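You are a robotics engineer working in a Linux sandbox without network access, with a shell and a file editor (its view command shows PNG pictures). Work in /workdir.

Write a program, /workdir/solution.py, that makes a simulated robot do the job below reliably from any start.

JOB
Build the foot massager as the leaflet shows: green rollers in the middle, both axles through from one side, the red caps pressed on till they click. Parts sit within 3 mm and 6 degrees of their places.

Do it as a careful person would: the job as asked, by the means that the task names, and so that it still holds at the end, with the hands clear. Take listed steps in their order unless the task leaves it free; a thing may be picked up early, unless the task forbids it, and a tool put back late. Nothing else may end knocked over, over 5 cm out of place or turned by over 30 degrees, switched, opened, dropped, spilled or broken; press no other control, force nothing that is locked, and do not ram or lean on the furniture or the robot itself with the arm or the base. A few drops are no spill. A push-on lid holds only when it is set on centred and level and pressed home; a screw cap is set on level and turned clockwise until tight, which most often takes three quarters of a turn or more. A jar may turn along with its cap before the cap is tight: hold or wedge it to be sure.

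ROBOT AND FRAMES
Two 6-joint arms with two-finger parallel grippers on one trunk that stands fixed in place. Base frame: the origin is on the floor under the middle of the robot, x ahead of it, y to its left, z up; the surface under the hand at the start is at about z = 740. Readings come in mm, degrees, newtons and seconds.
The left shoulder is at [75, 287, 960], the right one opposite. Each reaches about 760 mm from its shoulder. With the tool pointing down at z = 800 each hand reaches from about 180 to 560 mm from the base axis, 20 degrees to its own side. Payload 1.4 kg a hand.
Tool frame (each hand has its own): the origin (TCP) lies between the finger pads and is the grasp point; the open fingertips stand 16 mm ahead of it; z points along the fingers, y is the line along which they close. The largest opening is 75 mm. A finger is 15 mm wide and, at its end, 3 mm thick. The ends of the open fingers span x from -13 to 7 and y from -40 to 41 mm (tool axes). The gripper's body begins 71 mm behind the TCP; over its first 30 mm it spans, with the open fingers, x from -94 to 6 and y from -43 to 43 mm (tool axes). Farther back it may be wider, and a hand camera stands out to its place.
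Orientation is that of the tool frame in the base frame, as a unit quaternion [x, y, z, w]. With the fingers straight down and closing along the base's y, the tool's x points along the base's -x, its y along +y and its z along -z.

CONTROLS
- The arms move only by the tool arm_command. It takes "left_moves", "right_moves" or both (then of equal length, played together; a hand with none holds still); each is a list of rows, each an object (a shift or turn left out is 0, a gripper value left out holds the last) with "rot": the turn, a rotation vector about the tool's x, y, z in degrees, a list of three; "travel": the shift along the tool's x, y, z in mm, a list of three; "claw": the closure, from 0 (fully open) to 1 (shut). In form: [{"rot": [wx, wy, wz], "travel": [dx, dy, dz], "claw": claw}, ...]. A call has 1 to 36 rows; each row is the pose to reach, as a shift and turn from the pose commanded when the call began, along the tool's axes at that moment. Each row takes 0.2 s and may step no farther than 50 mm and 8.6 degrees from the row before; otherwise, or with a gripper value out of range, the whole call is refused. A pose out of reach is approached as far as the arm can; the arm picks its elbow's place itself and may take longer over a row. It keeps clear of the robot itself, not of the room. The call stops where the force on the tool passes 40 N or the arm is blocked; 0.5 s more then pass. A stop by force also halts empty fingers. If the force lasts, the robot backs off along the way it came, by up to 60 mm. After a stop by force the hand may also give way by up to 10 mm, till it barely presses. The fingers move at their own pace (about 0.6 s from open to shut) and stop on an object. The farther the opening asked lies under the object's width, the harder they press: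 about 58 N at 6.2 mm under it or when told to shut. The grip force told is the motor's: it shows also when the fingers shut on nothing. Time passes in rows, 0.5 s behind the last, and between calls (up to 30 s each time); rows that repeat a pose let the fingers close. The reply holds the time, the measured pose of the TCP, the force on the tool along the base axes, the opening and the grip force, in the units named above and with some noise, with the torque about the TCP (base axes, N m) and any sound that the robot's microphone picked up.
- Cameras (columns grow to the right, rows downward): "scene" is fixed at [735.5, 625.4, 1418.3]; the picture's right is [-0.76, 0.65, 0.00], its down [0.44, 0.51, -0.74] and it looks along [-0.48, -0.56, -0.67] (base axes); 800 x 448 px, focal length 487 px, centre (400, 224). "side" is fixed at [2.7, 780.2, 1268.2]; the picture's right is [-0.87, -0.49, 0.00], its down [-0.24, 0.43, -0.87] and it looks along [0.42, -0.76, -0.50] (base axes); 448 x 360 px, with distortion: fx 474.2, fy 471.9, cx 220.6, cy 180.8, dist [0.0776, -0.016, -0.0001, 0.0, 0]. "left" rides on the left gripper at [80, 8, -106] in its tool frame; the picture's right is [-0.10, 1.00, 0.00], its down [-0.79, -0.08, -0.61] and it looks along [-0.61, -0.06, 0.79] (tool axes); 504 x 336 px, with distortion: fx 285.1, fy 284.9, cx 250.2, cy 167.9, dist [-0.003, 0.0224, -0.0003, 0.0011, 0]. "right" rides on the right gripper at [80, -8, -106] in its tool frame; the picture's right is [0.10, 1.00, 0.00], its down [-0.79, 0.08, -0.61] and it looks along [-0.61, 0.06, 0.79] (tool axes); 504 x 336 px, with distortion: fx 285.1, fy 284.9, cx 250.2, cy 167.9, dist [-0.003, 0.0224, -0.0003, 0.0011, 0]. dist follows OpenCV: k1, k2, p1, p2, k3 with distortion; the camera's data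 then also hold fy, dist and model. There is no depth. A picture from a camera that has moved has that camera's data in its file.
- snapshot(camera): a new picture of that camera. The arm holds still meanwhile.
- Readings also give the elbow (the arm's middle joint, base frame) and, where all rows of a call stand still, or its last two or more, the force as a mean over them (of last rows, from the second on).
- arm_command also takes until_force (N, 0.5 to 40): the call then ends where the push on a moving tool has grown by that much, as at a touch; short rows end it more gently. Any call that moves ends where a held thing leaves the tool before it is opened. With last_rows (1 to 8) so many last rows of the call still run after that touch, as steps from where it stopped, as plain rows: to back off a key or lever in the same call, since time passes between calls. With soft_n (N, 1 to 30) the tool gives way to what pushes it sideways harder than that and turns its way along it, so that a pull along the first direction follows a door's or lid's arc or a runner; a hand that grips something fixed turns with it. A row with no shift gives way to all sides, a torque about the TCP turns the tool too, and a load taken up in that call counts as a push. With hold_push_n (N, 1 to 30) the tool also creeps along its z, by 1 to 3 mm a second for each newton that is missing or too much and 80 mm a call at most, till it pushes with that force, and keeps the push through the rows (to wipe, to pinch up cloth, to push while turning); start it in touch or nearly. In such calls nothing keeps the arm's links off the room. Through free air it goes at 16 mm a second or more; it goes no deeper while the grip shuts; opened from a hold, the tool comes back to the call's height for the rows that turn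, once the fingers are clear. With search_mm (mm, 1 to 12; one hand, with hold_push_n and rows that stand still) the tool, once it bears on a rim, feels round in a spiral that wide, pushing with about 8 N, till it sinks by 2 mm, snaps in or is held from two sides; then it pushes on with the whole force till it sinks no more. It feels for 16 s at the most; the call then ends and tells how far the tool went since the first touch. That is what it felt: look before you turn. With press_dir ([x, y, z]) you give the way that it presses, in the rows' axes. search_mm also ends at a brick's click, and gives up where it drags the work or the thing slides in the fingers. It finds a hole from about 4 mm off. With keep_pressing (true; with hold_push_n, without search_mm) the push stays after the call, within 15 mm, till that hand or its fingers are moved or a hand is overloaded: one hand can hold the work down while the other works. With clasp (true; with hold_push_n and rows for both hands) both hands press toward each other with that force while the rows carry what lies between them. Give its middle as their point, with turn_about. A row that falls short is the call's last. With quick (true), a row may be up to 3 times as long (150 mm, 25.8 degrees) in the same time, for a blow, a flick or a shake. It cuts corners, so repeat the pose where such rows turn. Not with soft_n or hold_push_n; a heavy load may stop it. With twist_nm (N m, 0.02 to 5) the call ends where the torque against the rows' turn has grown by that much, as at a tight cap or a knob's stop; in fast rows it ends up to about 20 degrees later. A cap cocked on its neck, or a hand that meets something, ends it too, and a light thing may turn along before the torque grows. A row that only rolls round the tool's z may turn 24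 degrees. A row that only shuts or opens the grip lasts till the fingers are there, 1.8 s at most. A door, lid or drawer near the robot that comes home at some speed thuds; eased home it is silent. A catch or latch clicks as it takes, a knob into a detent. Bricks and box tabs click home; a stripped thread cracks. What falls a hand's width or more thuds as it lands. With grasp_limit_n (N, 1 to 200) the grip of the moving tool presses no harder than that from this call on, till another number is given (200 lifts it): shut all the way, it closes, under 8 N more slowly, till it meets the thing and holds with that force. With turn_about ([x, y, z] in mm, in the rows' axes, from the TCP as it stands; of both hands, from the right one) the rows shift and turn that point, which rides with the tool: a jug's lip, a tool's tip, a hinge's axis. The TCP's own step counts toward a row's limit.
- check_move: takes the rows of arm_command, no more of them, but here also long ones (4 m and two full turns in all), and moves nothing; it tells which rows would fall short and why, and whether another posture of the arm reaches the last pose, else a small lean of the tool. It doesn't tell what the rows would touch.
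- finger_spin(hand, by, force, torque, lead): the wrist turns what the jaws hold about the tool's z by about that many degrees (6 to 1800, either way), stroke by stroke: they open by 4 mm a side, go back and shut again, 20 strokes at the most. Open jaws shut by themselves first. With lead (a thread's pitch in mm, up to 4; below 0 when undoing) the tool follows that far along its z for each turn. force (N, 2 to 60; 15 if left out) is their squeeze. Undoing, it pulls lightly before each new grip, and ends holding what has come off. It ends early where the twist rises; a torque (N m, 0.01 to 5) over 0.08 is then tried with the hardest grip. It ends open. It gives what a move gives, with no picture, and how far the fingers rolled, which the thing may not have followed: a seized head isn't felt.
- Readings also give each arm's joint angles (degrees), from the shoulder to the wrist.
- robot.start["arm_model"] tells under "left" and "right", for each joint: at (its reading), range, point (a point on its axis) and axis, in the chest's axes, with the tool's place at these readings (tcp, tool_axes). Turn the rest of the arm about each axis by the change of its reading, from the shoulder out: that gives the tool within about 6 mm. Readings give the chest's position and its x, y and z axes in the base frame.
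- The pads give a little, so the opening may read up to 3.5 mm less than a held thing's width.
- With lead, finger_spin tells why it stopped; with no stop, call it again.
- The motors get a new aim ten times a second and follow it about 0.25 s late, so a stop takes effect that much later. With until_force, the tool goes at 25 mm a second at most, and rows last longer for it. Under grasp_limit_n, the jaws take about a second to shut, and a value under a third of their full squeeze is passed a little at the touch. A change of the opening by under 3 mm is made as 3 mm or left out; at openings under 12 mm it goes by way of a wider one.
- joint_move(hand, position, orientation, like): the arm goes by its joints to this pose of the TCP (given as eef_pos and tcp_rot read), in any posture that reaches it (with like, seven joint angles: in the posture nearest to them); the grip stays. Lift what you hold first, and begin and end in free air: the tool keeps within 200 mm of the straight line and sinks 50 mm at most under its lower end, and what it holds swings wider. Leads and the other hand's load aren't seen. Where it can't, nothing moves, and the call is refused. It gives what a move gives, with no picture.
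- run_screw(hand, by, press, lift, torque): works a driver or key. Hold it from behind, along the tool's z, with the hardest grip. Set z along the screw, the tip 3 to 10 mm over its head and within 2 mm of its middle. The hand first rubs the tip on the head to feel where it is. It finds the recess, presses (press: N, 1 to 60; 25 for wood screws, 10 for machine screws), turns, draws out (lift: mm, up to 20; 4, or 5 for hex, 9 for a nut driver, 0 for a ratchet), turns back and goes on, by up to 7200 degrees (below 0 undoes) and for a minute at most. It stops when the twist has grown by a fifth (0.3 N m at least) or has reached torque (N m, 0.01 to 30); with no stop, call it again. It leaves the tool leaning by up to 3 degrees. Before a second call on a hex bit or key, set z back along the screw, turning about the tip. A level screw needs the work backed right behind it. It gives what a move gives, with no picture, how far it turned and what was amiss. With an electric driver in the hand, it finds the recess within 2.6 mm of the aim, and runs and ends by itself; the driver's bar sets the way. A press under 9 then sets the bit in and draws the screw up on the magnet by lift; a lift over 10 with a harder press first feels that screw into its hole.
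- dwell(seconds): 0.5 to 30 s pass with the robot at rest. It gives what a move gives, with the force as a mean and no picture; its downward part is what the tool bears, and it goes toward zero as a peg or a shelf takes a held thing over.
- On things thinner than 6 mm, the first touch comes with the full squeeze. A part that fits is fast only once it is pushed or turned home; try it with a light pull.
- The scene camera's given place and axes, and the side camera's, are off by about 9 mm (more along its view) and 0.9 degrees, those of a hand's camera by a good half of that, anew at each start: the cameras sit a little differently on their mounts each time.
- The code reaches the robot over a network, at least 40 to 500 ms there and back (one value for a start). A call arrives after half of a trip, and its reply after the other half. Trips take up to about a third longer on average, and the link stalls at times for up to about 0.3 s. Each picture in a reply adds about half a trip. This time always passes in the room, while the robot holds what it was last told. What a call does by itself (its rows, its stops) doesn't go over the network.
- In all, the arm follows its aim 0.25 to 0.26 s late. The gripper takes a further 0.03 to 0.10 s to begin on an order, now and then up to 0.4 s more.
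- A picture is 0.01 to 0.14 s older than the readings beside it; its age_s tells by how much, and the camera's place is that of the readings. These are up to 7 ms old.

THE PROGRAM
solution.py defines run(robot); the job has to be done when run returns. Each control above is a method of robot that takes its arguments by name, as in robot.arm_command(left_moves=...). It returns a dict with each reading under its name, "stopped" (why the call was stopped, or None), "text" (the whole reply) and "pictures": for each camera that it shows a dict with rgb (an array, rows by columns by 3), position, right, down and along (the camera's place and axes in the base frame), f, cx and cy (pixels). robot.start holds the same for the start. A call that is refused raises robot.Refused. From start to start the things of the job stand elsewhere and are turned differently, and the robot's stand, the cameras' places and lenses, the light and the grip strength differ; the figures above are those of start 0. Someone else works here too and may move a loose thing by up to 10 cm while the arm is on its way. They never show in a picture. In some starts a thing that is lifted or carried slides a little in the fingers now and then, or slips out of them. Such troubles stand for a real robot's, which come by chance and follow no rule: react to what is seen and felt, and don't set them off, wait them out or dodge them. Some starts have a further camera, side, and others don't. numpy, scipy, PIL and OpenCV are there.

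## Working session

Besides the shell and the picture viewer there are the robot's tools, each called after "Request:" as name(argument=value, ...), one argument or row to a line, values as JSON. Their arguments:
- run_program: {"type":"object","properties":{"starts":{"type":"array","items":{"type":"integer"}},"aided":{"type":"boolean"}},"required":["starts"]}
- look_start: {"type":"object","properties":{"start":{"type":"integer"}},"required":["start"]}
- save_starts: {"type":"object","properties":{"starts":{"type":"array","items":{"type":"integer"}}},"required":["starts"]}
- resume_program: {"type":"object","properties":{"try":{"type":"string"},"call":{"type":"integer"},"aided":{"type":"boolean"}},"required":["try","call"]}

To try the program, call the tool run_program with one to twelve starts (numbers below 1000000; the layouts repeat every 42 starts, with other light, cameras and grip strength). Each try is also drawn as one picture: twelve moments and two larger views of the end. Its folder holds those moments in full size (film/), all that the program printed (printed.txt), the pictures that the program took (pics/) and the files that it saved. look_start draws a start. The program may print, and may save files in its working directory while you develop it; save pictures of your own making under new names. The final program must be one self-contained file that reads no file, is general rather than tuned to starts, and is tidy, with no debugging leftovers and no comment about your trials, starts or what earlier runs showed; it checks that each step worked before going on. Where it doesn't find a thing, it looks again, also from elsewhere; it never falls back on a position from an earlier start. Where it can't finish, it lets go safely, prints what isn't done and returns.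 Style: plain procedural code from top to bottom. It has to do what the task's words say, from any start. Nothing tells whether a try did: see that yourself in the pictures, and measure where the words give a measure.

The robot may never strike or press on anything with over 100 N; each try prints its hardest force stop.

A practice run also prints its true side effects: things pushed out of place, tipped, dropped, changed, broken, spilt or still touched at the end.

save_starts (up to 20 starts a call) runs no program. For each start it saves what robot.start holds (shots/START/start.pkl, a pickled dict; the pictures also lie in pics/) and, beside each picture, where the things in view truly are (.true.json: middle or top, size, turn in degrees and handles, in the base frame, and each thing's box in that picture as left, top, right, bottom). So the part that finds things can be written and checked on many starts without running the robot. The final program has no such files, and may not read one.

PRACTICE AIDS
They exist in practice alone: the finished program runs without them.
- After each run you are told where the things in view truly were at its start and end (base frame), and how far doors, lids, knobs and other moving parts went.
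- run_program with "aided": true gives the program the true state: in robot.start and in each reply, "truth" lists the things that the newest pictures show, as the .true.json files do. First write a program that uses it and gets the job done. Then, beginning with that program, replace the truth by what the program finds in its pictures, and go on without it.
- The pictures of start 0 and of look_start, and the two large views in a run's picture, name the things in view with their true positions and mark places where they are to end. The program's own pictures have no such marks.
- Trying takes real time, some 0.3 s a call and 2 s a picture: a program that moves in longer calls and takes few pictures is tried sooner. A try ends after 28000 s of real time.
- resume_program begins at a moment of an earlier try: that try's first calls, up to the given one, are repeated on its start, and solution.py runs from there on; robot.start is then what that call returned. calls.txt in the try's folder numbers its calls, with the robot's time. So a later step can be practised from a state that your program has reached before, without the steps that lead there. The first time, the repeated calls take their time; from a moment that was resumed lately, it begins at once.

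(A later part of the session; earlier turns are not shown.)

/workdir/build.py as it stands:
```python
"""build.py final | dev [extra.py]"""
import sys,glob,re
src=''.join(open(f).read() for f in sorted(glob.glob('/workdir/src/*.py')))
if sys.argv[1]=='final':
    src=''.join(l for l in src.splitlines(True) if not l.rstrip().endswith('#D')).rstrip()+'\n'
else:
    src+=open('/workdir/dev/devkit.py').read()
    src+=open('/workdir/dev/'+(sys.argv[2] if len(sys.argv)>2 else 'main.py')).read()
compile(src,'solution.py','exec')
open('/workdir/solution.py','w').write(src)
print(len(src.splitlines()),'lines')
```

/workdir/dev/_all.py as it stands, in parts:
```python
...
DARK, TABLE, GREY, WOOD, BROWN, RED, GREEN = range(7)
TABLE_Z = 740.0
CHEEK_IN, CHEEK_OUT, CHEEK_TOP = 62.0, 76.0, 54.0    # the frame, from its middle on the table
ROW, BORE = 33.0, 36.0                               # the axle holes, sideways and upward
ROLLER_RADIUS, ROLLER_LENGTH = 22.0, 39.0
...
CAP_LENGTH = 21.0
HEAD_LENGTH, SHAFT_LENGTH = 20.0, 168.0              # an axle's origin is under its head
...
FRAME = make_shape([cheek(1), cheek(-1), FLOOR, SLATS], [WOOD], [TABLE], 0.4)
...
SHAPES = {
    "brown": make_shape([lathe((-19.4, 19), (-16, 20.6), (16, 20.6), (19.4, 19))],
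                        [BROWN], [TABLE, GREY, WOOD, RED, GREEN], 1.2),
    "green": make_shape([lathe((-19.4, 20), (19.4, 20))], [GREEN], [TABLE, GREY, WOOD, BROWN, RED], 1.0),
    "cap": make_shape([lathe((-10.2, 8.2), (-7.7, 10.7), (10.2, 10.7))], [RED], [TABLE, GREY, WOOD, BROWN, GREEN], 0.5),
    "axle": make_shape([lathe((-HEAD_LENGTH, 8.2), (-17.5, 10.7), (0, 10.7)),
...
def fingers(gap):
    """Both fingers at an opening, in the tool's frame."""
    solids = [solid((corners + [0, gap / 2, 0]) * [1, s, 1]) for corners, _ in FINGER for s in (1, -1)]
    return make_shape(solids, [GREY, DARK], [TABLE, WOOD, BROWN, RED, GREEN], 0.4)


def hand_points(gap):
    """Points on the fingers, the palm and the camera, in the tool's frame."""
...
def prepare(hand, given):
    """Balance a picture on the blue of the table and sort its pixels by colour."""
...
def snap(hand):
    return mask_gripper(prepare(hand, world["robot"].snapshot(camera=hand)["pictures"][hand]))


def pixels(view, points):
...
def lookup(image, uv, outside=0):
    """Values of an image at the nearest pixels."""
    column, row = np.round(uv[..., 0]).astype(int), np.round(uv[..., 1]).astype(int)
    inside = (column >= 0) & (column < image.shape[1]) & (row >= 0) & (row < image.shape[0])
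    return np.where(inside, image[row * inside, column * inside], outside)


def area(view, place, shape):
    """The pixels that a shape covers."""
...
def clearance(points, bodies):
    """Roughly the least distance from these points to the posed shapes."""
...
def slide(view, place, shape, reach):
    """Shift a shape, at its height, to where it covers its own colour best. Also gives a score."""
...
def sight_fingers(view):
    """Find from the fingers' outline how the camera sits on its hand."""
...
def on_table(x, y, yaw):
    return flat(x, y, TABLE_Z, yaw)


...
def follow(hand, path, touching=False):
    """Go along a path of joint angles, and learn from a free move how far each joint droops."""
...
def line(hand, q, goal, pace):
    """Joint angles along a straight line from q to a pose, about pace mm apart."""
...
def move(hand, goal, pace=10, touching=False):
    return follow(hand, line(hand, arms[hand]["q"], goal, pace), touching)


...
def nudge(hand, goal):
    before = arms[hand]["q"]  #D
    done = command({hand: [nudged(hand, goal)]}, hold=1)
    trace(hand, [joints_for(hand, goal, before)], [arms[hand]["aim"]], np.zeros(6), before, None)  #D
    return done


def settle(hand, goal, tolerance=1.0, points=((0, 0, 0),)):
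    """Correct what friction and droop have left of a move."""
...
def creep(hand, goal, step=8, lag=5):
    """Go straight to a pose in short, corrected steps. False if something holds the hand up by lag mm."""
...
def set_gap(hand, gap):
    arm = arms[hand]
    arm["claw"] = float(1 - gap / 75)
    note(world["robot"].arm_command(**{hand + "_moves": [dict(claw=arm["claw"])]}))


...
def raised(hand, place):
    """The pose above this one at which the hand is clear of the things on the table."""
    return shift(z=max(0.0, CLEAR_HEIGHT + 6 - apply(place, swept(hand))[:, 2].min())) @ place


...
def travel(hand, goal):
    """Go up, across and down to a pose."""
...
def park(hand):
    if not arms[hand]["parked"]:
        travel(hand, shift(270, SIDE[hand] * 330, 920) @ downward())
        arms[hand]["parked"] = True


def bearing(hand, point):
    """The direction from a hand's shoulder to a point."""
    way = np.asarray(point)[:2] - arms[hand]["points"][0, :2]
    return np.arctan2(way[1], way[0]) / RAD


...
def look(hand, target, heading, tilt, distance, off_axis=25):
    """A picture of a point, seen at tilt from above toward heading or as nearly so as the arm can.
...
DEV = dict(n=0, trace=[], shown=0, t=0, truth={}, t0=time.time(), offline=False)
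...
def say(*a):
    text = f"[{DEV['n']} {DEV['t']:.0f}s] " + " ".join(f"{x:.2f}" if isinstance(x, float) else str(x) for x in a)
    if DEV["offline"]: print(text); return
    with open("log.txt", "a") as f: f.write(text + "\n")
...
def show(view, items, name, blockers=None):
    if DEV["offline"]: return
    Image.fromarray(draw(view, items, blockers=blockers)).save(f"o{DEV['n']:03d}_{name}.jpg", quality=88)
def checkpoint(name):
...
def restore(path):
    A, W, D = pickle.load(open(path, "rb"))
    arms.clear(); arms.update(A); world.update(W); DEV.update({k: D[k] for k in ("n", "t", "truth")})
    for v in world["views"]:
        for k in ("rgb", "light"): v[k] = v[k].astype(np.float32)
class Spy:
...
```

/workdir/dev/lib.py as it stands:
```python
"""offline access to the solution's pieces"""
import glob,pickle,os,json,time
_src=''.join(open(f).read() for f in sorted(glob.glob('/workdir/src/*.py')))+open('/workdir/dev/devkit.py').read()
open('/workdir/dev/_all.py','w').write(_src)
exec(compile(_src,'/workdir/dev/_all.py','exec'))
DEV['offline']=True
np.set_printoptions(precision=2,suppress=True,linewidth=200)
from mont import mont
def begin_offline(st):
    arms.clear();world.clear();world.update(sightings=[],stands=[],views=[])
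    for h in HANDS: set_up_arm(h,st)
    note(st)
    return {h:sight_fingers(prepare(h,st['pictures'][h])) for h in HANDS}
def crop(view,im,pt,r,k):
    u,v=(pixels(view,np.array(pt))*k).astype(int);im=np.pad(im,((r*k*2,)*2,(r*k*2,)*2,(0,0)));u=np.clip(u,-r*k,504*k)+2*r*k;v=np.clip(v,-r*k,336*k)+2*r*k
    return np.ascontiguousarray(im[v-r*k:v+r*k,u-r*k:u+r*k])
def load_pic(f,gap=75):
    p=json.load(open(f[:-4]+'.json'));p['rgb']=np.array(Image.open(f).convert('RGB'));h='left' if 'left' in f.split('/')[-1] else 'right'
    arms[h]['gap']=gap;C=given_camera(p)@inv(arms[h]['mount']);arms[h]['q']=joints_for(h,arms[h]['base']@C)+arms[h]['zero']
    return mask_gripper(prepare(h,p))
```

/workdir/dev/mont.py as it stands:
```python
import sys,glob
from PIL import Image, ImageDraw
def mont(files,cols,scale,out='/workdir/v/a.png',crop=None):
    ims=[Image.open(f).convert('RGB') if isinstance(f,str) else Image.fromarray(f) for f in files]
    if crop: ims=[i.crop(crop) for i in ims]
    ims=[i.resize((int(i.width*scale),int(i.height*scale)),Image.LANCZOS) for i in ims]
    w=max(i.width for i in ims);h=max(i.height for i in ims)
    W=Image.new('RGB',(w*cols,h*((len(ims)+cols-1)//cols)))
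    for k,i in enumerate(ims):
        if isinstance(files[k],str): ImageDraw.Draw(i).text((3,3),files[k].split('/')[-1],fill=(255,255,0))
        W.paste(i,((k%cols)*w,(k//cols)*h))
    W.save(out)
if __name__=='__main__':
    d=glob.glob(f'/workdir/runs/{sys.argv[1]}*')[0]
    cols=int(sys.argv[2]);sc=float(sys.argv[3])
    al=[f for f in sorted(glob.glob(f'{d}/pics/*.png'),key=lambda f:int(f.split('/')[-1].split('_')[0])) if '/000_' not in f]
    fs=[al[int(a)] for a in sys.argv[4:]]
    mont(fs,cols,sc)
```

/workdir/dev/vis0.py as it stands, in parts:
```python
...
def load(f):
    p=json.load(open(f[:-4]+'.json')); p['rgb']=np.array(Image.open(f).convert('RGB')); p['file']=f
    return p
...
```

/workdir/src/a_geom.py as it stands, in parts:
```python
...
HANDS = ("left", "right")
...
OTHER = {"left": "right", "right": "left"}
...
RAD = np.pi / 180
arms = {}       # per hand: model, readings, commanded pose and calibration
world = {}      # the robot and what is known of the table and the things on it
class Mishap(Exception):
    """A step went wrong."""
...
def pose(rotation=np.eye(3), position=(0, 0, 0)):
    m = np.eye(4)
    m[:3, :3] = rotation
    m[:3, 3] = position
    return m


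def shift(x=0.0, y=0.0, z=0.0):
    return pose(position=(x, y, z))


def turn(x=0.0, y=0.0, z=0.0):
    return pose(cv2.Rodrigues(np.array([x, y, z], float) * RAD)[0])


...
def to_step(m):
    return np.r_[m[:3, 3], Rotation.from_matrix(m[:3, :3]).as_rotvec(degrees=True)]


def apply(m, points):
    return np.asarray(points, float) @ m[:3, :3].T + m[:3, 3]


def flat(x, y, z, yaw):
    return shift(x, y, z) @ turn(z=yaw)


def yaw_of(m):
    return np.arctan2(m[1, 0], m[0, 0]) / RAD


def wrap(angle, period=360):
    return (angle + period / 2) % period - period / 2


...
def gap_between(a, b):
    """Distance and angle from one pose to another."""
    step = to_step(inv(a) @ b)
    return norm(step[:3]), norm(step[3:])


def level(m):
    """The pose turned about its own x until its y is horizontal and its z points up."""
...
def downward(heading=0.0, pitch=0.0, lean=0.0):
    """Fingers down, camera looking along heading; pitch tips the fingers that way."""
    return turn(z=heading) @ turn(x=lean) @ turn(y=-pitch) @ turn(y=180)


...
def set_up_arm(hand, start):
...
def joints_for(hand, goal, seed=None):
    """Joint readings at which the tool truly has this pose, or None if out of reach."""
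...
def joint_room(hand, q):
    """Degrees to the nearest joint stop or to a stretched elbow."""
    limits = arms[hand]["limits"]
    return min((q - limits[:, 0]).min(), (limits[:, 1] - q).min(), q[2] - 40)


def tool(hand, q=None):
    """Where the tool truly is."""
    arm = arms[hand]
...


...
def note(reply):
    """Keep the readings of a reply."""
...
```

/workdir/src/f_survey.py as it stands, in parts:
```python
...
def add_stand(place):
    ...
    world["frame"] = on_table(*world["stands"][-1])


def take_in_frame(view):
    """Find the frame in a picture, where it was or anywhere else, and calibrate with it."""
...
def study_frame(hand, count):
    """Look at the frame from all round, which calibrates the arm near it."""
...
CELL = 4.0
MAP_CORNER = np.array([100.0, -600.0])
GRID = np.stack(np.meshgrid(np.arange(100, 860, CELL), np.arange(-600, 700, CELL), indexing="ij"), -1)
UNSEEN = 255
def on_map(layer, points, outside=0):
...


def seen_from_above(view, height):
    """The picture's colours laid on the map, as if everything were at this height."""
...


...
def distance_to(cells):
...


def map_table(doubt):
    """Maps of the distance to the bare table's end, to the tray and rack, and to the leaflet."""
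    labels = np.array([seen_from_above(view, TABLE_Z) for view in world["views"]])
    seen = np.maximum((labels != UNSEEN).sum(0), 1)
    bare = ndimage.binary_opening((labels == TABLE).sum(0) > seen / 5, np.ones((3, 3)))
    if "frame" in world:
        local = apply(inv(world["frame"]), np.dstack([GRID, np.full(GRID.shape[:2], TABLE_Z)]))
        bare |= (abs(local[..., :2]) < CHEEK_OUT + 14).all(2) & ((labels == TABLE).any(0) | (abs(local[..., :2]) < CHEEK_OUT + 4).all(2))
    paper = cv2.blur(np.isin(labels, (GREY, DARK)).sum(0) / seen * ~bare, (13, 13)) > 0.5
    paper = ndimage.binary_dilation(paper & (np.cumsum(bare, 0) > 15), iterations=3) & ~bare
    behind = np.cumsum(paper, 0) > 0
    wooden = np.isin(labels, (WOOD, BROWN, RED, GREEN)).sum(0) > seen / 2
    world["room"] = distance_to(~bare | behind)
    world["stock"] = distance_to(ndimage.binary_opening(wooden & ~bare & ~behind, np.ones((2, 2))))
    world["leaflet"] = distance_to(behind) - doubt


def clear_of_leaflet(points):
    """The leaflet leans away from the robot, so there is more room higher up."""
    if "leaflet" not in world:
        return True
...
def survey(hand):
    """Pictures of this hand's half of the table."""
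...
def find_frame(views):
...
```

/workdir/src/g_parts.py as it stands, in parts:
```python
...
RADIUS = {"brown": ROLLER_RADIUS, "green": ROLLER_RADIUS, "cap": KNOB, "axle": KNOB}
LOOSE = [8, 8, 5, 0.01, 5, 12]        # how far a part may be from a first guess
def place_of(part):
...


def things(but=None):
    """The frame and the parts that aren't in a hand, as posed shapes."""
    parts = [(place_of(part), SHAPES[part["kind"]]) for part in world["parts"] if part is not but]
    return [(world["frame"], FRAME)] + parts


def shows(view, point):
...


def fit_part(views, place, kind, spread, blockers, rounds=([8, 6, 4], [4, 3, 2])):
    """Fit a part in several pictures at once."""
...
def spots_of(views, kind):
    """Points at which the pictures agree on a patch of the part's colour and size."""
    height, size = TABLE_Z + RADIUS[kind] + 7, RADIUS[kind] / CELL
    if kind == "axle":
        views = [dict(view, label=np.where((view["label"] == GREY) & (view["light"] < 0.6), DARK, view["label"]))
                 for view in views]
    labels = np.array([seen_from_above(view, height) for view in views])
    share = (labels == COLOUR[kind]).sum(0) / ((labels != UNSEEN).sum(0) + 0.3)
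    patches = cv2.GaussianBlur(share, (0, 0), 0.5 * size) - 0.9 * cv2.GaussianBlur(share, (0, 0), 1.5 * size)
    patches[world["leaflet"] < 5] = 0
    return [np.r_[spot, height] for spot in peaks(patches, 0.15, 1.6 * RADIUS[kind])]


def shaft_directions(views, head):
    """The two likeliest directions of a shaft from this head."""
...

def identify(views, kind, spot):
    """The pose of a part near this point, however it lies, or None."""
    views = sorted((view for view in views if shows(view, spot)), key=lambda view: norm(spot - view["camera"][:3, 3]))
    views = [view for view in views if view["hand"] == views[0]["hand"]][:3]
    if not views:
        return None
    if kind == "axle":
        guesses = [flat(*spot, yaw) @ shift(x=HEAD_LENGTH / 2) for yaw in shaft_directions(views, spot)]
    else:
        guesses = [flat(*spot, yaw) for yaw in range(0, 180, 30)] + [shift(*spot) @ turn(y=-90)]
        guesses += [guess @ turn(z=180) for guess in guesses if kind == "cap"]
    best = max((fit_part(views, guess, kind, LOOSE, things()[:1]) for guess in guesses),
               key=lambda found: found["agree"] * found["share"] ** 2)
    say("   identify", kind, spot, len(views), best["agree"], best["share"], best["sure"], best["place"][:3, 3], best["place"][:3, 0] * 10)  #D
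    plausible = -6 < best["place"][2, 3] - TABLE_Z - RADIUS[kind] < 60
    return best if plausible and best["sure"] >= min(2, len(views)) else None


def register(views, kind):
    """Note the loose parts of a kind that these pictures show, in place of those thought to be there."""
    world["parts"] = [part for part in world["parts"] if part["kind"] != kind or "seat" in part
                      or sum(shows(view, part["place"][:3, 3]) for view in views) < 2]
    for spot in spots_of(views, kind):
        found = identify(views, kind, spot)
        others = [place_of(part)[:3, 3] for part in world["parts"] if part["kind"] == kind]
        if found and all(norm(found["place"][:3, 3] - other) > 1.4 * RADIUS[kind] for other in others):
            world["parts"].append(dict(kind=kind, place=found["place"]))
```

View /workdir/v/a.png

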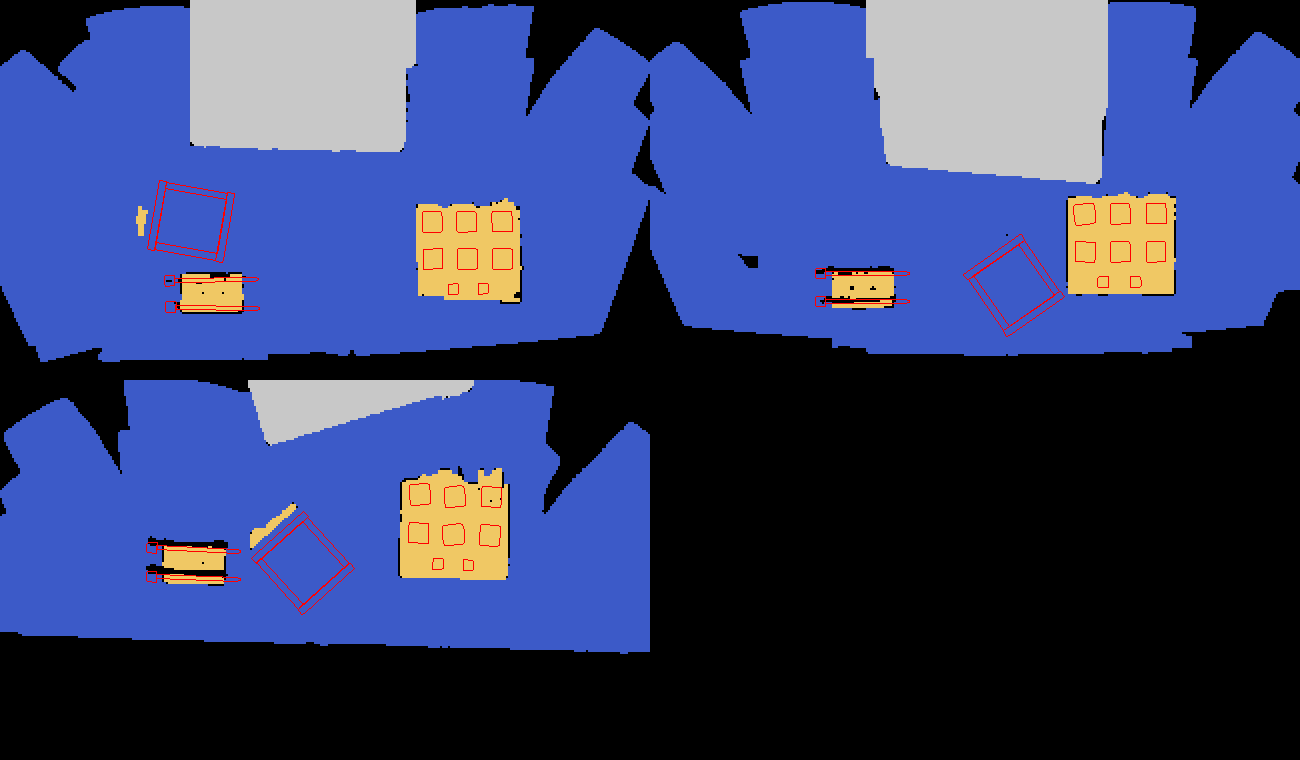

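```bash
cd /workdir && cat > dev/ed.py <<'E'
def sub(f,a,b,n=1):
    f='/workdir/'+f
    s=open(f).read(); assert s.count(a)>=1,(f,a); open(f,'w').write(s.replace(a,b) if n==0 else s.replace(a,b,n))
def redef(f,name,new):
    """replace a top-level def"""
    import re
    f='/workdir/'+f;s=open(f).read();a=s.index('def '+name+'(')
    m=re.search(r'\n\n\n(?=\S)',s[a:]);b=a+m.start() if m else len(s.rstrip())
    open(f,'w').write(s[:a]+new.strip('\n')+s[b:] if new.strip() else s[:a]+s[b+3:])
E
cd dev && python3 - <<'E'
from ed import *
redef('src/f_survey.py','map_table','''
def map_table(doubt):
    """Maps of the distance to the bare table's end, to the tray and rack, and to the leaflet."""
    labels = []
    for view in world["views"]:
        frame = cv2.dilate(area(view, world["frame"], FRAME), np.ones((9, 9), np.uint8)) > 0
        labels.append(seen_from_above(dict(view, gripper=view["gripper"] | frame), TABLE_Z))
    labels = np.array(labels)
    seen = (labels != UNSEEN).sum(0)
    bare = (labels == TABLE).sum(0) > seen / 4
    bare |= (seen == 0) & (norm(GRID - world["frame"][:2, 3], axis=2) < 140)
    bare = ndimage.binary_opening(bare, np.ones((3, 3)))
    paper = cv2.blur(np.isin(labels, (GREY, DARK)).sum(0) / np.maximum(seen, 1) * ~bare, (13, 13)) > 0.5
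    paper = ndimage.binary_dilation(paper & (np.cumsum(bare, 0) > 15), iterations=3) & ~bare
    behind = np.cumsum(paper, 0) > 0
    wooden = np.isin(labels, (WOOD, BROWN, RED, GREEN)).sum(0) > seen / 2
    world["room"] = distance_to(~bare | behind)
    world["stock"] = distance_to(ndimage.binary_opening(wooden & ~bare & ~behind, np.ones((2, 2))))
    world["leaflet"] = distance_to(behind) - doubt
''')
sub('src/g_parts.py','''def identify(''','''def hollowness(views, place):
    """How much darker the middle of a cap's front is than its rim, in the pictures that face it."""
    circle = np.array([(0, np.cos(a), np.sin(a)) for a in np.arange(0, 360, 45) * RAD])
    front, darkening = place @ shift(x=CAP_LENGTH / 2), []
    for view in views:
        camera = apply(inv(front), view["camera"][:3, 3])
        if camera[0] > 0.35 * norm(camera) and shows(view, front[:3, 3]):
            middle, rim = (np.median(lookup(view["rgb"][..., 0], pixels(view, apply(front, radius * circle))))
                           for radius in (1.5, 7))
            darkening.append(1 - middle / (rim + 1))
    return np.mean(darkening) if darkening else 0.12


def identify(''')
redef('src/g_parts.py','identify','''
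def identify(views, kind, spot):
    """The pose of a part near this point, however it lies, or None."""
    views = sorted((view for view in views if shows(view, spot)), key=lambda view: norm(spot - view["camera"][:3, 3]))
    views = [view for view in views if view["hand"] == views[0]["hand"]]
    if not views:
        return None
    if kind == "axle":
        guesses = [flat(*spot, yaw) @ shift(x=HEAD_LENGTH / 2) for yaw in shaft_directions(views[:3], spot)]
    else:
        guesses = [flat(*spot, yaw) for yaw in range(0, 180, 30)] + [shift(*spot) @ turn(y=-90)]
    best = max((fit_part(views[:3], guess, kind, LOOSE, things()[:1]) for guess in guesses),
               key=lambda found: found["agree"] * found["share"] ** 2)
    place = best["place"]
    say("   identify", kind, spot, len(views), best["agree"], best["share"], best["sure"], place[:3, 3], place[:3, 0] * 10)  #D
    if best["sure"] < min(2, len(views)) or not -10 < place[2, 3] - TABLE_Z - RADIUS[kind] < 60:
        return None
    if kind == "cap":
        say("   hollow", hollowness(views, place), hollowness(views, place @ turn(z=180)))  #D
        place = max(place, place @ turn(z=180), key=lambda way: hollowness(views, way))
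    if kind != "axle" and abs(place[2, 0]) < np.sin(10 * RAD):
        place = flat(*place[:3, 3], yaw_of(place))
    return level(place)
''')
redef('src/g_parts.py','register','''
def register(views, kind):
    """Note the loose parts of a kind that these pictures show, in place of those thought to be there."""
    world["parts"] = [part for part in world["parts"] if part["kind"] != kind or "seat" in part
                      or sum(shows(view, part["place"][:3, 3]) for view in views) < 2]

    def new(point):
        return all(norm(point - middle_of(part)) > 1.5 * RADIUS[kind] for part in world["parts"] if part["kind"] == kind)

    for spot in spots_of(views, kind):
        part = dict(kind=kind, place=identify(views, kind, spot) if new(spot) else None)
        if part["place"] is not None and new(middle_of(part)):
            world["parts"].append(part)
''')
sub('src/g_parts.py','''def things(''','''def middle_of(part):
    """The middle of a part, or of an axle's head."""
    return apply(place_of(part), (-HEAD_LENGTH / 2 * (part["kind"] == "axle"), 0, 0))


def things(''')
sub('src/g_parts.py','''    patches[world["leaflet"] < 5] = 0
''','''    patches[(world["leaflet"] < 5) | (distance_to(world["room"] > 0) > (20 if kind == "axle" else 120))] = 0
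''')
E
cat > ../src/h_frame.py <<'E'
# ---------------------------------------------------------------- grips and the place of work

# The tool's pose on a level part. The axle is held with the camera on the side of its tip.
HOLD = {"brown": shift(-5, 0, 5) @ downward(0, 20), "green": shift(-5, 0, 5) @ downward(0, 20),
        "cap": shift(-6.5, 0, 6) @ downward(0, 35), "axle": shift(-12, 0, 4) @ downward(180, -15)}
WORKER = {"brown": "right", "green": "right", "cap": "right", "axle": "left"}
LEANS = (0, 8, -8, 16, -16, 24, -24, 32, -32)
ROWS = (1, -1)
OUTER_SEAT = 41.5
AXLE_TRAVEL = SHAFT_LENGTH + 18
FOOTPRINT = np.array([(x, y, 0) for x in np.linspace(-76, 76, 9) for y in np.linspace(-70, 70, 9)])
CORRIDOR = np.array([(x, y, 0) for x in np.arange(-300, -76, 12) for y in np.linspace(-62, 62, 9)])


def seat(kind, row, x=0.0):
    """A part's place in the frame, whose x is the way that the axles go in. x shifts the part along it."""
    if kind == "axle":
        return shift(x - CHEEK_OUT, row * ROW, BORE)
    if kind == "cap":
        return shift(x + CHEEK_OUT + CAP_LENGTH / 2, row * ROW, BORE) @ turn(z=180)
    return shift(x, row * ROW, BORE - 1) @ turn(z=180)


def best_lean(hand, places, hold, gap=None, bodies=()):
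    """The least roll about a part's axis with which the hand can hold it at all these places, or None."""
    for room in (9, 3):
        for lean in LEANS:
            tools = [place @ turn(x=lean) @ hold for place in places]
            joints = [joints_for(hand, each) for each in tools]
            if any(q is None or joint_room(hand, q) < room for q in joints):
                continue
            points = np.vstack([apply(each, hand_points(gap or 45)) for each in tools])
            if clear_of_leaflet(points) and points[:, 2].min() > TABLE_Z and clearance(points, bodies) > 0:
                return lean
    return None


def within_reach(frame):
    """Whether the hands can fit every part with the frame standing there."""
    jobs = [("brown", OUTER_SEAT, -OUTER_SEAT, 14), ("axle", -AXLE_TRAVEL - 10, 10, 24), ("cap", 40, -10, 16)]
    for (kind, first, last, most), row in itertools.product(jobs, ROWS):
        lean = best_lean(WORKER[kind], [frame @ seat(kind, row, x) for x in (first, last)], HOLD[kind])
        if lean is None or abs(lean) > most + 2:
            return False
    return True


def with_parts(layer):
    """A map of distances that also counts the loose parts."""
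    for part in world["parts"]:
        for x in range(-10, 171, 10) if part["kind"] == "axle" else [0]:
            layer = np.minimum(layer, norm(GRID - apply(place_of(part), (x, 0, 0))[:2], axis=2) - RADIUS[part["kind"]])
    return layer


def work_cost(frames):
    """How unsuitable places of the frame are: far from the shoulders, askew, or cramped."""
    def placed(points):
        return points @ frames[:, :3, :3].transpose(0, 2, 1) + frames[:, None, :3, 3]

    room = on_map(with_parts(world["room"]), placed(FOOTPRINT)).min(1)
    corridor = on_map(with_parts(np.minimum(world["stock"], world["leaflet"] - 30)), placed(CORRIDOR), 99).min(1)
    cost = (wrap(np.arctan2(frames[:, 1, 0], frames[:, 0, 0]) / RAD + 90) / 20) ** 2
    for hand, xs in (("left", (-100, -270)), ("right", (-20, 100))):
        ends = placed(np.array([(x, row * ROW, 0) for x in xs for row in ROWS]))
        cost += (np.maximum(norm(ends[..., :2] - arms[hand]["points"][0, :2], axis=2).max(1) - 380, 0) / 70) ** 2
    cost += (np.maximum(45 - room, 0) / 18) ** 2 + (np.maximum(25 - corridor, 0) / 12) ** 2
    return np.where((room > 10) & (corridor > 4), cost, np.inf)


def choose_work_place():
    frames = np.array([on_table(x, y, yaw) for x in range(280, 620, 10) for y in range(-120, 240, 10)
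                       for yaw in range(-140, -39, 10)])
    cost = work_cost(frames)
    for i in np.argsort(cost)[:min(300, np.isfinite(cost).sum())]:
        if within_reach(frames[i]):
            say("work place", frames[i][:2, 3], yaw_of(frames[i]), cost[i], cost.min())  #D
            return frames[i]
    raise Mishap("there is no place to work within reach of both hands")


# ---------------------------------------------------------------- moving the frame

CHEEK_HOLDS = [shift(side * (CHEEK_IN + CHEEK_OUT) / 2, 0, 40) @ downward(heading, pitch)
               for side in (1, -1) for heading in (90, -90) for pitch in (0, 15, 30, -15)]


def carry_plan(goal):
    """A hand, its hold on a cheek and the frame's places on the way to the goal, or to a halt before it."""
    start, room = world["frame"], with_parts(world["room"])
    spin = wrap(yaw_of(goal) - yaw_of(start), 180)
    for shifted, turned in ((1, 1), (1, 0.5), (0.5, 0.5), (1, 0), (0.5, 0)):
        for whole, delay in itertools.product((spin, spin - 180 * np.sign(spin)), (1, 3)):
            places = [flat(*(start[:3, 3] + (goal - start)[:3, 3] * shifted * share),
                           yaw_of(start) + whole * turned * share ** delay) for share in np.linspace(0, 1, 9)]
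            footprints = np.array([apply(place, FOOTPRINT) for place in places])
            least = min(12, on_map(world["leaflet"], footprints[0]).min() - 3)
            if on_map(world["leaflet"], footprints).min() < least or on_map(room, footprints[-1]).min() < 10:
                continue
            lift = shift(z=14 if on_map(room, footprints[1:]).min() > 8 else 62)
            places = [start] + [lift @ place for place in places] + places[-1:]
            options = []
            for hand, hold in itertools.product(HANDS, CHEEK_HOLDS):
                tools = [place @ hold for place in [shift(z=45) @ start, *places, shift(z=45) @ places[-1]]]
                joints = list(itertools.takewhile(lambda q: q is not None, (joints_for(hand, each) for each in tools)))
                if len(joints) == len(tools) and all(clear_of_leaflet(apply(each, hand_points(45))) for each in tools):
                    options.append((min(15, *(joint_room(hand, q) for q in joints)) - 25 * hold[2, 2], hand, hold))
            if options:
                say("carry", shifted, turned, whole, delay, lift[2, 3], max(options, key=lambda option: option[0])[:2])  #D
                return *max(options, key=lambda option: option[0])[1:], places
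    raise Mishap("neither hand can move the frame")


def touched_frame(place=None):
    """The frame may have moved: the next pictures tell afresh where it stands."""
    add_stand(world["frame"] if place is None else place)


def see_frame(hand, heading=None):
    """Look at the frame, from further sides if need be, and over the whole table at last."""
    park(OTHER[hand])
    middle = apply(world["frame"], (0, 0, 25))
    heading = bearing(hand, middle) if heading is None else heading
    for swerve, tilt, distance in ((0, 25, 270), (40, 20, 380), (-40, 20, 380)):
        view = look(hand, middle, heading + swerve, tilt, distance)
        if view and take_in_frame(view):
            return view
    if not find_frame(survey(hand) + survey(OTHER[hand])):
        raise Mishap("the frame is not to be seen")
    raise Mishap("the frame has moved far")


def carry_frame(goal):
    hand, hold, places = carry_plan(goal)
    see_frame(hand, yaw_of(places[0] @ hold @ turn(y=180)))
    if max(np.divide(gap_between(places[0], world["frame"]), (15, 8))) > 1:
        return
    grasp = world["frame"] @ hold
    travel(hand, shift(z=45) @ grasp)
    set_gap(hand, 50)
    settle(hand, shift(z=45) @ grasp, 2)
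    touched_frame()
    if creep(hand, grasp, 15) and shut(hand, CHEEK_OUT - CHEEK_IN):
        path = [arms[hand]["q"]]
        for place in places[1:-1]:
            path += line(hand, path[-1], place @ hold, 20)
        if follow(hand, path[1:], touching=True):
            move(hand, shift(z=-1.5) @ places[-1] @ hold, 3, touching=True)
        else:
            move(hand, pose(tool(hand)[:3, :3], np.r_[tool(hand)[:2, 3], grasp[2, 3]]), 4, touching=True)
        say("carried", arms[hand]["gap"], to_step(inv(places[-1] @ hold) @ tool(hand)))  #D
        touched_frame(tool(hand) @ inv(hold))
    set_gap(hand, 50)
    move(hand, shift(z=45) @ tool(hand), touching=True)
    set_gap(hand, 75)
    see_frame(hand)


def face_frame():
    """Call that way the frame's x which leads to the robot's right."""
    if world["frame"][1, 0] > 0:
        touched_frame(world["frame"] @ turn(z=180))


def place_frame():
    """Bring the frame to where both hands can work on it."""
    goal = choose_work_place()
    for _ in range(6):
        face_frame()
        now, best = work_cost(np.array([world["frame"], goal]))
        say("frame at", world["stands"][-1], "cost", now, best)  #D
        if now < best + 1.5 and within_reach(world["frame"]):
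            return
        carry_frame(goal)
    raise Mishap("the frame doesn't come to the place of work")


E
cat > ../src/i_handling.py <<'E'
# ---------------------------------------------------------------- taking parts

OPENING = {"brown": 62, "green": 62, "cap": 40, "axle": 40}


def shut(hand, width):
    """Shut the fingers and tell whether they hold something of this width."""
    set_gap(hand, 0)
    say("shut", hand, arms[hand]["gap"])  #D
    return width - 7 < arms[hand]["gap"] < width + 3


def loose(kind):
    return [part for part in world["parts"] if part["kind"] == kind and "seat" not in part]


def search(kind, hand, near):
    """Look for loose parts round a point, then over the whole table."""
    park(OTHER[hand])
    target = (*near[:2], TABLE_Z + 20)
    views = [look(hand, target, bearing(hand, near) + swerve, 20, 360) for swerve in (-60, 0, 60)]
    register([view for view in views if view], kind)
    count = sum(part["kind"] == kind for part in world["parts"])
    if count < (4 if kind == "brown" else 2):
        register(survey(hand) + survey(OTHER[hand]), kind)


def grasp_for(hand, part):
    """The part's pose, turned and rolled as the hand can best take it, or None."""
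    kind = part["kind"]
    ways = [part["place"]] + [part["place"] @ turn(z=180)] * (kind in ("brown", "green"))
    for place in sorted(ways, key=lambda way: way[:3, 0] @ world["frame"][:3, 0]):
        lean = best_lean(hand, [place @ shift(z=z) for z in (0, 60)], HOLD[kind], OPENING[kind], things(part))
        if lean is not None:
            return place @ turn(x=lean)
    return None


def check_hold(hand):
    """Measure how the held part lies in the fingers."""
    arm = arms[hand]
    held = arm["held"]
    if arm["gap"] < 2 * RADIUS[held["kind"]] - 7:
        raise Mishap("the " + held["kind"] + " part has slipped out")
    view = snap(hand)
    found = fit_part([view], view["tool"] @ held["grip"], held["kind"], [4, 0.3, 2, 0.01, 3, 0.5], [],
                     ([14, 10, 6], [5, 4, 3, 2]))
    say("hold", held["kind"], found["agree"], found["share"], to_step(inv(view["tool"] @ held["grip"]) @ found["place"]))  #D
    show(view, [(found["place"], held["shape"])], "hold")  #D
    if found["sure"]:
        held["grip"] = inv(view["tool"]) @ found["place"]
    return view


def fetch(kind):
    """Take a loose part of this kind, after a close look from two sides."""
    hand = WORKER[kind]
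    arm = arms[hand]
    if arm["held"]:
        return
    park(OTHER[hand])
    if not loose(kind):
        search(kind, hand, world["frame"][:3, 3])
    parts = sorted(loose(kind), key=lambda part: norm(middle_of(part) - world["frame"][:3, 3]))
    part, place = next(((part, place) for part in parts for place in [grasp_for(hand, part)] if place is not None),
                       (None, None))
    if part is None:
        raise Mishap("there is no " + kind + " part that the hand can take")
    middle = middle_of(part)
    set_gap(hand, OPENING[kind])
    across = min((yaw_of(place) + 90, yaw_of(place) - 90), key=lambda yaw: abs(wrap(yaw - bearing(hand, middle))))
    views = [look(hand, middle, across, 30, 210)]
    travel(hand, place @ shift(z=60) @ HOLD[kind])
    views = [view for view in views + [snap(hand)] if view]
    lying = level(place)
    found = fit_part(views, slide(views[-1], lying, SHAPES[kind], 14)[0], kind, [6, 6, 4, 0.01, 1, 8], things(part))
    say("close look", kind, found["agree"], found["share"], found["sure"], to_step(inv(lying) @ found["place"]))  #D
    for i, view in enumerate(views): show(view, [(found["place"], SHAPES[kind])], f"look{i}")  #D
    if found["sure"] < len(views):
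        search(kind, hand, middle)
        raise Mishap("the " + kind + " part isn't where it was")
    part["place"] = found["place"]
    place = found["place"] @ inv(lying) @ place
    grasp = place @ HOLD[kind]
    move(hand, place @ shift(z=24) @ HOLD[kind])
    settle(hand, place @ shift(z=24) @ HOLD[kind], 1.5)
    creep(hand, grasp, 9)
    taken = shut(hand, 2 * RADIUS[kind])
    if taken:
        world["parts"] = [other for other in world["parts"] if other is not part]
        offset = apply(inv(tool(hand)), place[:3, 3]) * [1, 0, 1]
        arm["held"] = dict(kind=kind, shape=SHAPES[kind], grip=pose(inv(HOLD[kind])[:3, :3], offset))
    else:
        set_gap(hand, OPENING[kind])
    move(hand, raised(hand, tool(hand)) if taken else place @ shift(z=60) @ HOLD[kind], touching=True)
    if not taken:
        search(kind, hand, middle)
        raise Mishap("the fingers missed the " + kind + " part")
    check_hold(hand)


def release(hand, place):
    """Open the fingers a little and draw them off a part that now lies at this pose."""
    arm = arms[hand]
    set_gap(hand, 2 * RADIUS[arm["held"]["kind"]] + 9)
    arm["held"] = None
    move(hand, shift(*place[:3, 2] * 45) @ tool(hand), 8, touching=True)


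E
cat > ../src/j_steps.py <<'E'
# ---------------------------------------------------------------- the rollers

def along_frame(sign):
    return yaw_of(world["frame"]) + (0 if sign > 0 else 180)


def see_rollers(view):
    """Measure the seated rollers along their axis. Gives those that aren't in their cradles."""
    strays = []
    for part in world["parts"]:
        if "seat" in part and part["kind"] in ("brown", "green"):
            found = fit_part([view], place_of(part), part["kind"], [4, 2, 0.5, 0.01, 0.5, 3], things(part))
            offset = to_step(inv(place_of(part)) @ found["place"])
            if found["sure"] and abs(offset[1]) < 3.5 and abs(offset[5]) < 8:
                part["seat"] = part["seat"] @ shift(x=offset[0])
            else:
                strays.append(part)
            say("   seated", part["kind"], part["seat"][:2, 3], found["agree"], found["share"], offset)  #D
    show(view, things()[:1] + [(place_of(p), SHAPES[p["kind"]]) for p in world["parts"] if "seat" in p], "seated")  #D
    return strays


def lay_roller(kind, row, x):
    hand = WORKER[kind]
    fetch(kind)
    see_frame(hand, along_frame(-1))
    check_hold(hand)
    hold = inv(arms[hand]["held"]["grip"])
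    inset = -4 * np.sign(x)
    above, below, home = (world["frame"] @ shift(z=z) @ seat(kind, row, x + dx) for dx, z in ((inset, 48), (inset, 5), (0, 0)))
    lean = best_lean(hand, [above, below], hold, 2 * ROLLER_RADIUS + 9, things())
    if lean is None:
        raise Mishap("the hand has no room over the frame")
    above, below, home = (place @ turn(x=lean) for place in (above, below, home))
    travel(hand, above @ hold)
    settle(hand, above @ hold, 0.8)
    touched_frame()
    if not creep(hand, below @ hold, 7):
        move(hand, above @ hold, touching=True)
        raise Mishap("the roller meets something on its way down")
    nudge(hand, home @ shift(z=2) @ hold)
    nudge(hand, home @ hold)
    say("laid", lean, to_step(inv(home) @ tool(hand) @ inv(hold)))  #D
    release(hand, home)
    world["parts"].append(dict(kind=kind, seat=seat(kind, row, x)))
    see_rollers(see_frame(hand, yaw_of(world["frame"]) + 90))


E
cat > main.py <<'E'
def truth_local():
    """true parts in the true frame's axes"""
    T = DEV["truth"][max(DEV["truth"])] if DEV["truth"] else []
    F = [t for t in T if "frame" in t["name"]]
    if not F: return "no frame"
    yaw = F[0]["yaw"] + (0 if np.sin(F[0]["yaw"] * RAD) < 0 else 180)
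    f = flat(*F[0]["centre"][:2], TABLE_Z, yaw)
    return f"frame {F[0]['centre']} {yaw} " + " ".join(f"{t['name'][:4]}{apply(inv(f), t['centre'])}" for t in T if "frame" not in t["name"] and norm(apply(inv(f), t["centre"])[:2]) < 130)
def stages():
    def first():
        survey("left"); survey("right")
        find_frame(world["views"]); map_table(25)
        study_frame("right", 5); study_frame("left", 5)
        map_table(0)
        for kind in SHAPES: register(world["views"], kind)
        say("parts", [(p["kind"], p["place"][:3, 3], round(yaw_of(p["place"]))) for p in world["parts"]])
    def second():
        place_frame()
        study_frame("left", 5); study_frame("right", 5)
        say("misfits", [round(s["misfit"]) for s in world["sightings"]], [arms[h]["zero"] for h in HANDS])
    yield "studied", first
    yield "placed", second
    for row in ROWS:
        for kind, x in (("brown", -OUTER_SEAT), ("brown", OUTER_SEAT), ("green", 0)):
            yield f"{kind}{row}_{x:.0f}", lambda: lay_roller(kind, row, x)
        yield f"axle{row}", lambda: push_axle(row)
    for row in ROWS:
        yield f"cap{row}", lambda: press_cap(row)
def run(robot):
    robot = Spy(robot)
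    world.update(robot=robot, sightings=[], stands=[], views=[], parts=[], heard="")
    if RESUME: restore(RESUME); note(robot.start) if "left_eef_pos" in robot.start else None
    else:
        for hand in HANDS: set_up_arm(hand, robot.start)
        note(robot.start)
        world["views"] += [sight_fingers(prepare(hand, robot.start["pictures"][hand])) for hand in HANDS]
    skip = bool(RESUME)
    try:
        for name, step in stages():
            if skip: skip = not RESUME.endswith(f"state_{name}.pkl"); continue
            step(); say("TRUTH", truth_local()); checkpoint(name)
            if name == STOP: break
    except Exception:
        say(traceback.format_exc()); checkpoint("failed")
    say("real", time.time() - DEV["t0"])
E
cd .. && python3 - <<'E'
s=open('build.py').read()
s=s.replace("""    src+=open('/workdir/dev/'+(sys.argv[2] if len(sys.argv)>2 else 'main.py')).read()""","""    opt=dict(a.split('=') for a in sys.argv[2:])
    src+=f"RESUME={opt.get('resume') and glob.glob('/workdir/runs/'+opt['resume'].replace(':','*/state_')+'.pkl')[0]!r}\\nSTOP={opt.get('stop')!r}\\n"
    if opt.get('resume'):
        import pickle;f=glob.glob('/workdir/runs/'+opt['resume'].replace(':','*/state_')+'.pkl')[0];print(f,'call',pickle.load(open(f,'rb'))[2]['n'])
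    src+=open('/workdir/dev/'+opt.get('main','main.py')).read()""")
open('build.py','w').write(s)
E
cd dev; cat > t28.py <<'E'
from lib import *
ims=[]
for s in (0,2,20):
    restore(f'../runs/010_start{s}/state_studied.pkl');world['parts']=[]
    if s==20:
        world['views']=[v for i,v in enumerate(world['views']) if i not in (16,19,20)]
    map_table(0)
    im=np.zeros(GRID.shape[:2]+(3,),np.uint8);im[world['room']>0]=(60,90,200);im[world['stock']<0]=(240,200,100);im[world['leaflet']<0]=(200,200,200)
    im=cv2.resize(im,None,fx=2,fy=2,interpolation=cv2.INTER_NEAREST)
    for k in SHAPES: register(world['views'],k)
    t=time.time();g=choose_work_place();print(time.time()-t);hand,hold,places=carry_plan(g);print(time.time()-t)
    print([(p['kind'],grasp_for(WORKER[p['kind']],p) is not None and round(to_step(inv(level(grasp_for(WORKER[p['kind']],p)))@grasp_for(WORKER[p['kind']],p))[3])) for p in world['parts']])
    for p,sh in things()+[(g,FRAME),(g@seat('axle',1,-AXLE_TRAVEL),SHAPES['axle']),(g@seat('axle',-1,-AXLE_TRAVEL),SHAPES['axle'])]:
        for c,_ in sh['solids']:
            uv=((apply(p,c)[:,:2]-MAP_CORNER)/CELL*2+.5)[:,::-1].round().astype(np.int32)
            cv2.polylines(im,[cv2.convexHull(uv)],True,(255,0,0),1)
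    ims.append(im[::-1,::-1].copy())
mont(ims,2,1)
E
OMP_NUM_THREADS=1 python3 t28.py | grep -v 'identify [bg]'
```

```text
[105 181s]    identify cap [ 280. -208.  758.] 3 79 0.99 3 [ 279.47 -208.83  760.58] [-0.3   9.99 -0.3 ]
[105 181s]    hollow 0.054416716 0.12
[105 181s]    identify cap [ 280. -268.  758.] 3 85 0.99 3 [ 280.77 -268.66  760.93] [-0.12 10.   -0.25]
[105 181s]    hollow -0.10448885 0.12
[105 181s]    identify cap [ 288. -284.  758.] 3 60 1.00 2 [ 283.12 -269.85  759.93] [-0.24  9.99 -0.21]
[105 181s]    hollow 0.07500887 0.12
[105 181s]    identify axle [244. 356. 758.] 4 291 0.79 3 [243.61 346.36 760.34] [-0.15 -9.99 -0.38]
[105 181s]    identify axle [296. 356. 758.] 8 218 0.94 3 [296.95 348.95 760.39] [  0.16 -10.    -0.06]
[105 181s]    identify axle [140. 184. 758.] 1 45 0.40 0 [147.81 199.   756.24] [-0.15 10.   -0.05]
[105 181s]    identify axle [132. 168. 758.] 1 42 0.42 0 [145.49 180.35 753.63] [-0.01 10.    0.08]
[105 181s]    identify axle [148. 200. 758.] 1 48 0.43 0 [148.88 218.98 757.72] [-0.12 10.   -0.03]
[105 181s]    identify axle [364. 664. 758.] 1 0 0.00 0 [371.43 670.69 758.  ] [7.43 6.69 0.  ]
[105 181s]    identify axle [308. 676. 758.] 1 0 0.00 0 [316.91 680.54 758.  ] [8.91 4.54 0.  ]
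[105 181s]    identify axle [308. 656. 758.] 1 0 0.00 0 [316.24 661.66 758.  ] [8.24 5.66 0.  ]
[105 181s] work place [360. -10.] -100.00 1.91 1.91
0.6520547866821289
[105 181s] carry 1 1 0.03 1 14.00 (np.float64(40.0), 'left')
0.8216359615325928
[('brown', 0), ('brown', 0), ('brown', 0), ('brown', 0), ('green', 0), ('green', -16), ('cap', False), ('cap', -8), ('axle', 0), ('axle', 0)]
[106 169s]    identify cap [ 296. -212.  758.] 7 67 1.00 3 [ 293.63 -209.57  762.81] [ 0.12  9.99 -0.39]
[106 169s]    hollow 0.25877923 0.12
[106 169s]    identify cap [ 296. -272.  758.] 4 77 1.00 3 [ 294.07 -273.52  758.83] [-0.31  9.99  0.26]
[106 169s]    hollow 0.42498907 0.12
[106 169s]    identify cap [ 304. -288.  758.] 4 8 0.27 0 [ 304. -288.  758.] [-5.    8.66  0.  ]
[106 169s]    identify cap [ 288. -228.  758.] 6 37 0.56 1 [ 291.54 -211.67  761.22] [-7.97  6.04  0.18]
[106 169s]    identify axle [308. 356. 758.] 2 180 0.80 2 [310.74 347.59 756.93] [  0.02 -10.     0.11]
[106 169s]    identify axle [256. 352. 758.] 2 226 0.87 2 [254.83 347.24 756.38] [  0.   -10.     0.16]
[106 169s]    identify axle [144. -44. 758.] 3 81 0.35 0 [155.09 -53.69 755.59] [  0.16 -10.     0.09]
[106 169s]    identify axle [144.  12. 758.] 3 60 0.30 0 [153.28  19.95 755.81] [ 0.14 10.    0.13]
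[106 169s]    identify axle [140.  -8. 758.] 4 57 0.24 0 [141.82 -17.83 758.  ] [ 1.82 -9.83  0.  ]
[106 169s] work place [370. -10.] -100.00 2.39 2.39
0.6941120624542236
[106 169s] carry 1 1 44.99 1 62.00 (np.float64(40.0), 'left')
0.883258581161499
[('brown', 0), ('brown', 0), ('brown', 0), ('brown', 0), ('green', -16), ('green', 0), ('cap', 0), ('cap', 0), ('axle', 0), ('axle', 0)]
[105 190s]    identify cap [ 484. -240.  758.] 5 91 1.00 3 [ 487.37 -239.44  754.44] [0.27 9.99 0.37]
[105 190s]    hollow 0.14704353 0.12
[105 190s]    identify cap [ 488. -180.  758.] 4 79 1.00 3 [ 489.73 -178.36  753.41] [0.36 9.99 0.07]
[105 190s]    hollow 0.32179907 0.09233278
[105 190s]    identify cap [ 480. -164.  758.] 5 80 1.00 3 [ 489.27 -178.51  753.84] [0.57 9.98 0.1 ]
[105 190s]    hollow 0.37708193 0.09233278
[105 190s]    identify cap [ 476. -224.  758.] 5 58 0.81 2 [ 485.42 -238.45  756.25] [0.83 9.97 0.04]
[105 190s]    hollow 0.15924627 0.12
[105 190s]    identify axle [464. 396. 758.] 3 220 0.89 3 [464.63 385.07 756.05] [-0.35 -9.99 -0.06]
[105 190s]    identify axle [516. 392. 758.] 4 238 0.87 3 [522.46 384.27 753.6 ] [-0.45 -9.99  0.12]
[105 190s]    identify axle [ 300. -480.  758.] 2 75 0.39 0 [ 305.28 -468.66  758.57] [ 0.31 10.   -0.03]
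[105 190s]    identify axle [ 300. -336.  758.] 3 113 0.39 0 [ 308.65 -327.91  758.72] [ 0.37  9.99 -0.08]
[105 190s]    identify axle [ 300. -460.  758.] 2 73 0.38 0 [ 305.73 -449.75  758.76] [ 0.29 10.    0.04]
[105 190s]    identify axle [ 300. -356.  758.] 3 119 0.40 0 [ 308.57 -343.15  759.37] [ 0.39  9.99 -0.32]
[105 190s]    identify axle [ 300. -440.  758.] 2 81 0.41 0 [ 305.45 -456.23  759.64] [-0.31 -9.99  0.14]
[105 190s]    identify axle [328. 632. 758.] 2 104 0.41 0 [331.59 623.61 759.78] [-0.1  -9.99 -0.42]
[105 190s]    identify axle [ 300. -420.  758.] 2 84 0.41 0 [ 305.9  -431.81  760.05] [-0.37 -9.98  0.51]
[105 190s]    identify axle [336. 696. 758.] 1 52 0.40 0 [341.01 684.37 758.58] [-0.31 -9.99 -0.11]
[105 190s]    identify axle [336. 676. 758.] 1 52 0.39 0 [336. 666. 758.] [ -0. -10.   0.]
[105 190s]    identify axle [328. 536. 758.] 2 94 0.40 0 [331.61 524.25 753.73] [-0.01 -9.98 -0.65]Traceback (most recent call last):
  File "/workdir/dev/t28.py", line 11, in <module>
    t=time.time();g=choose_work_place();print(time.time()-t);hand,hold,places=carry_plan(g);print(time.time()-t)
                    ~~~~~~~~~~~~~~~~~^^
  File "/workdir/dev/_all.py", line 1145, in choose_work_place
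    raise Mishap("there is no place to work within reach of both hands")
lib.Mishap: there is no place to work within reach of both hands
```

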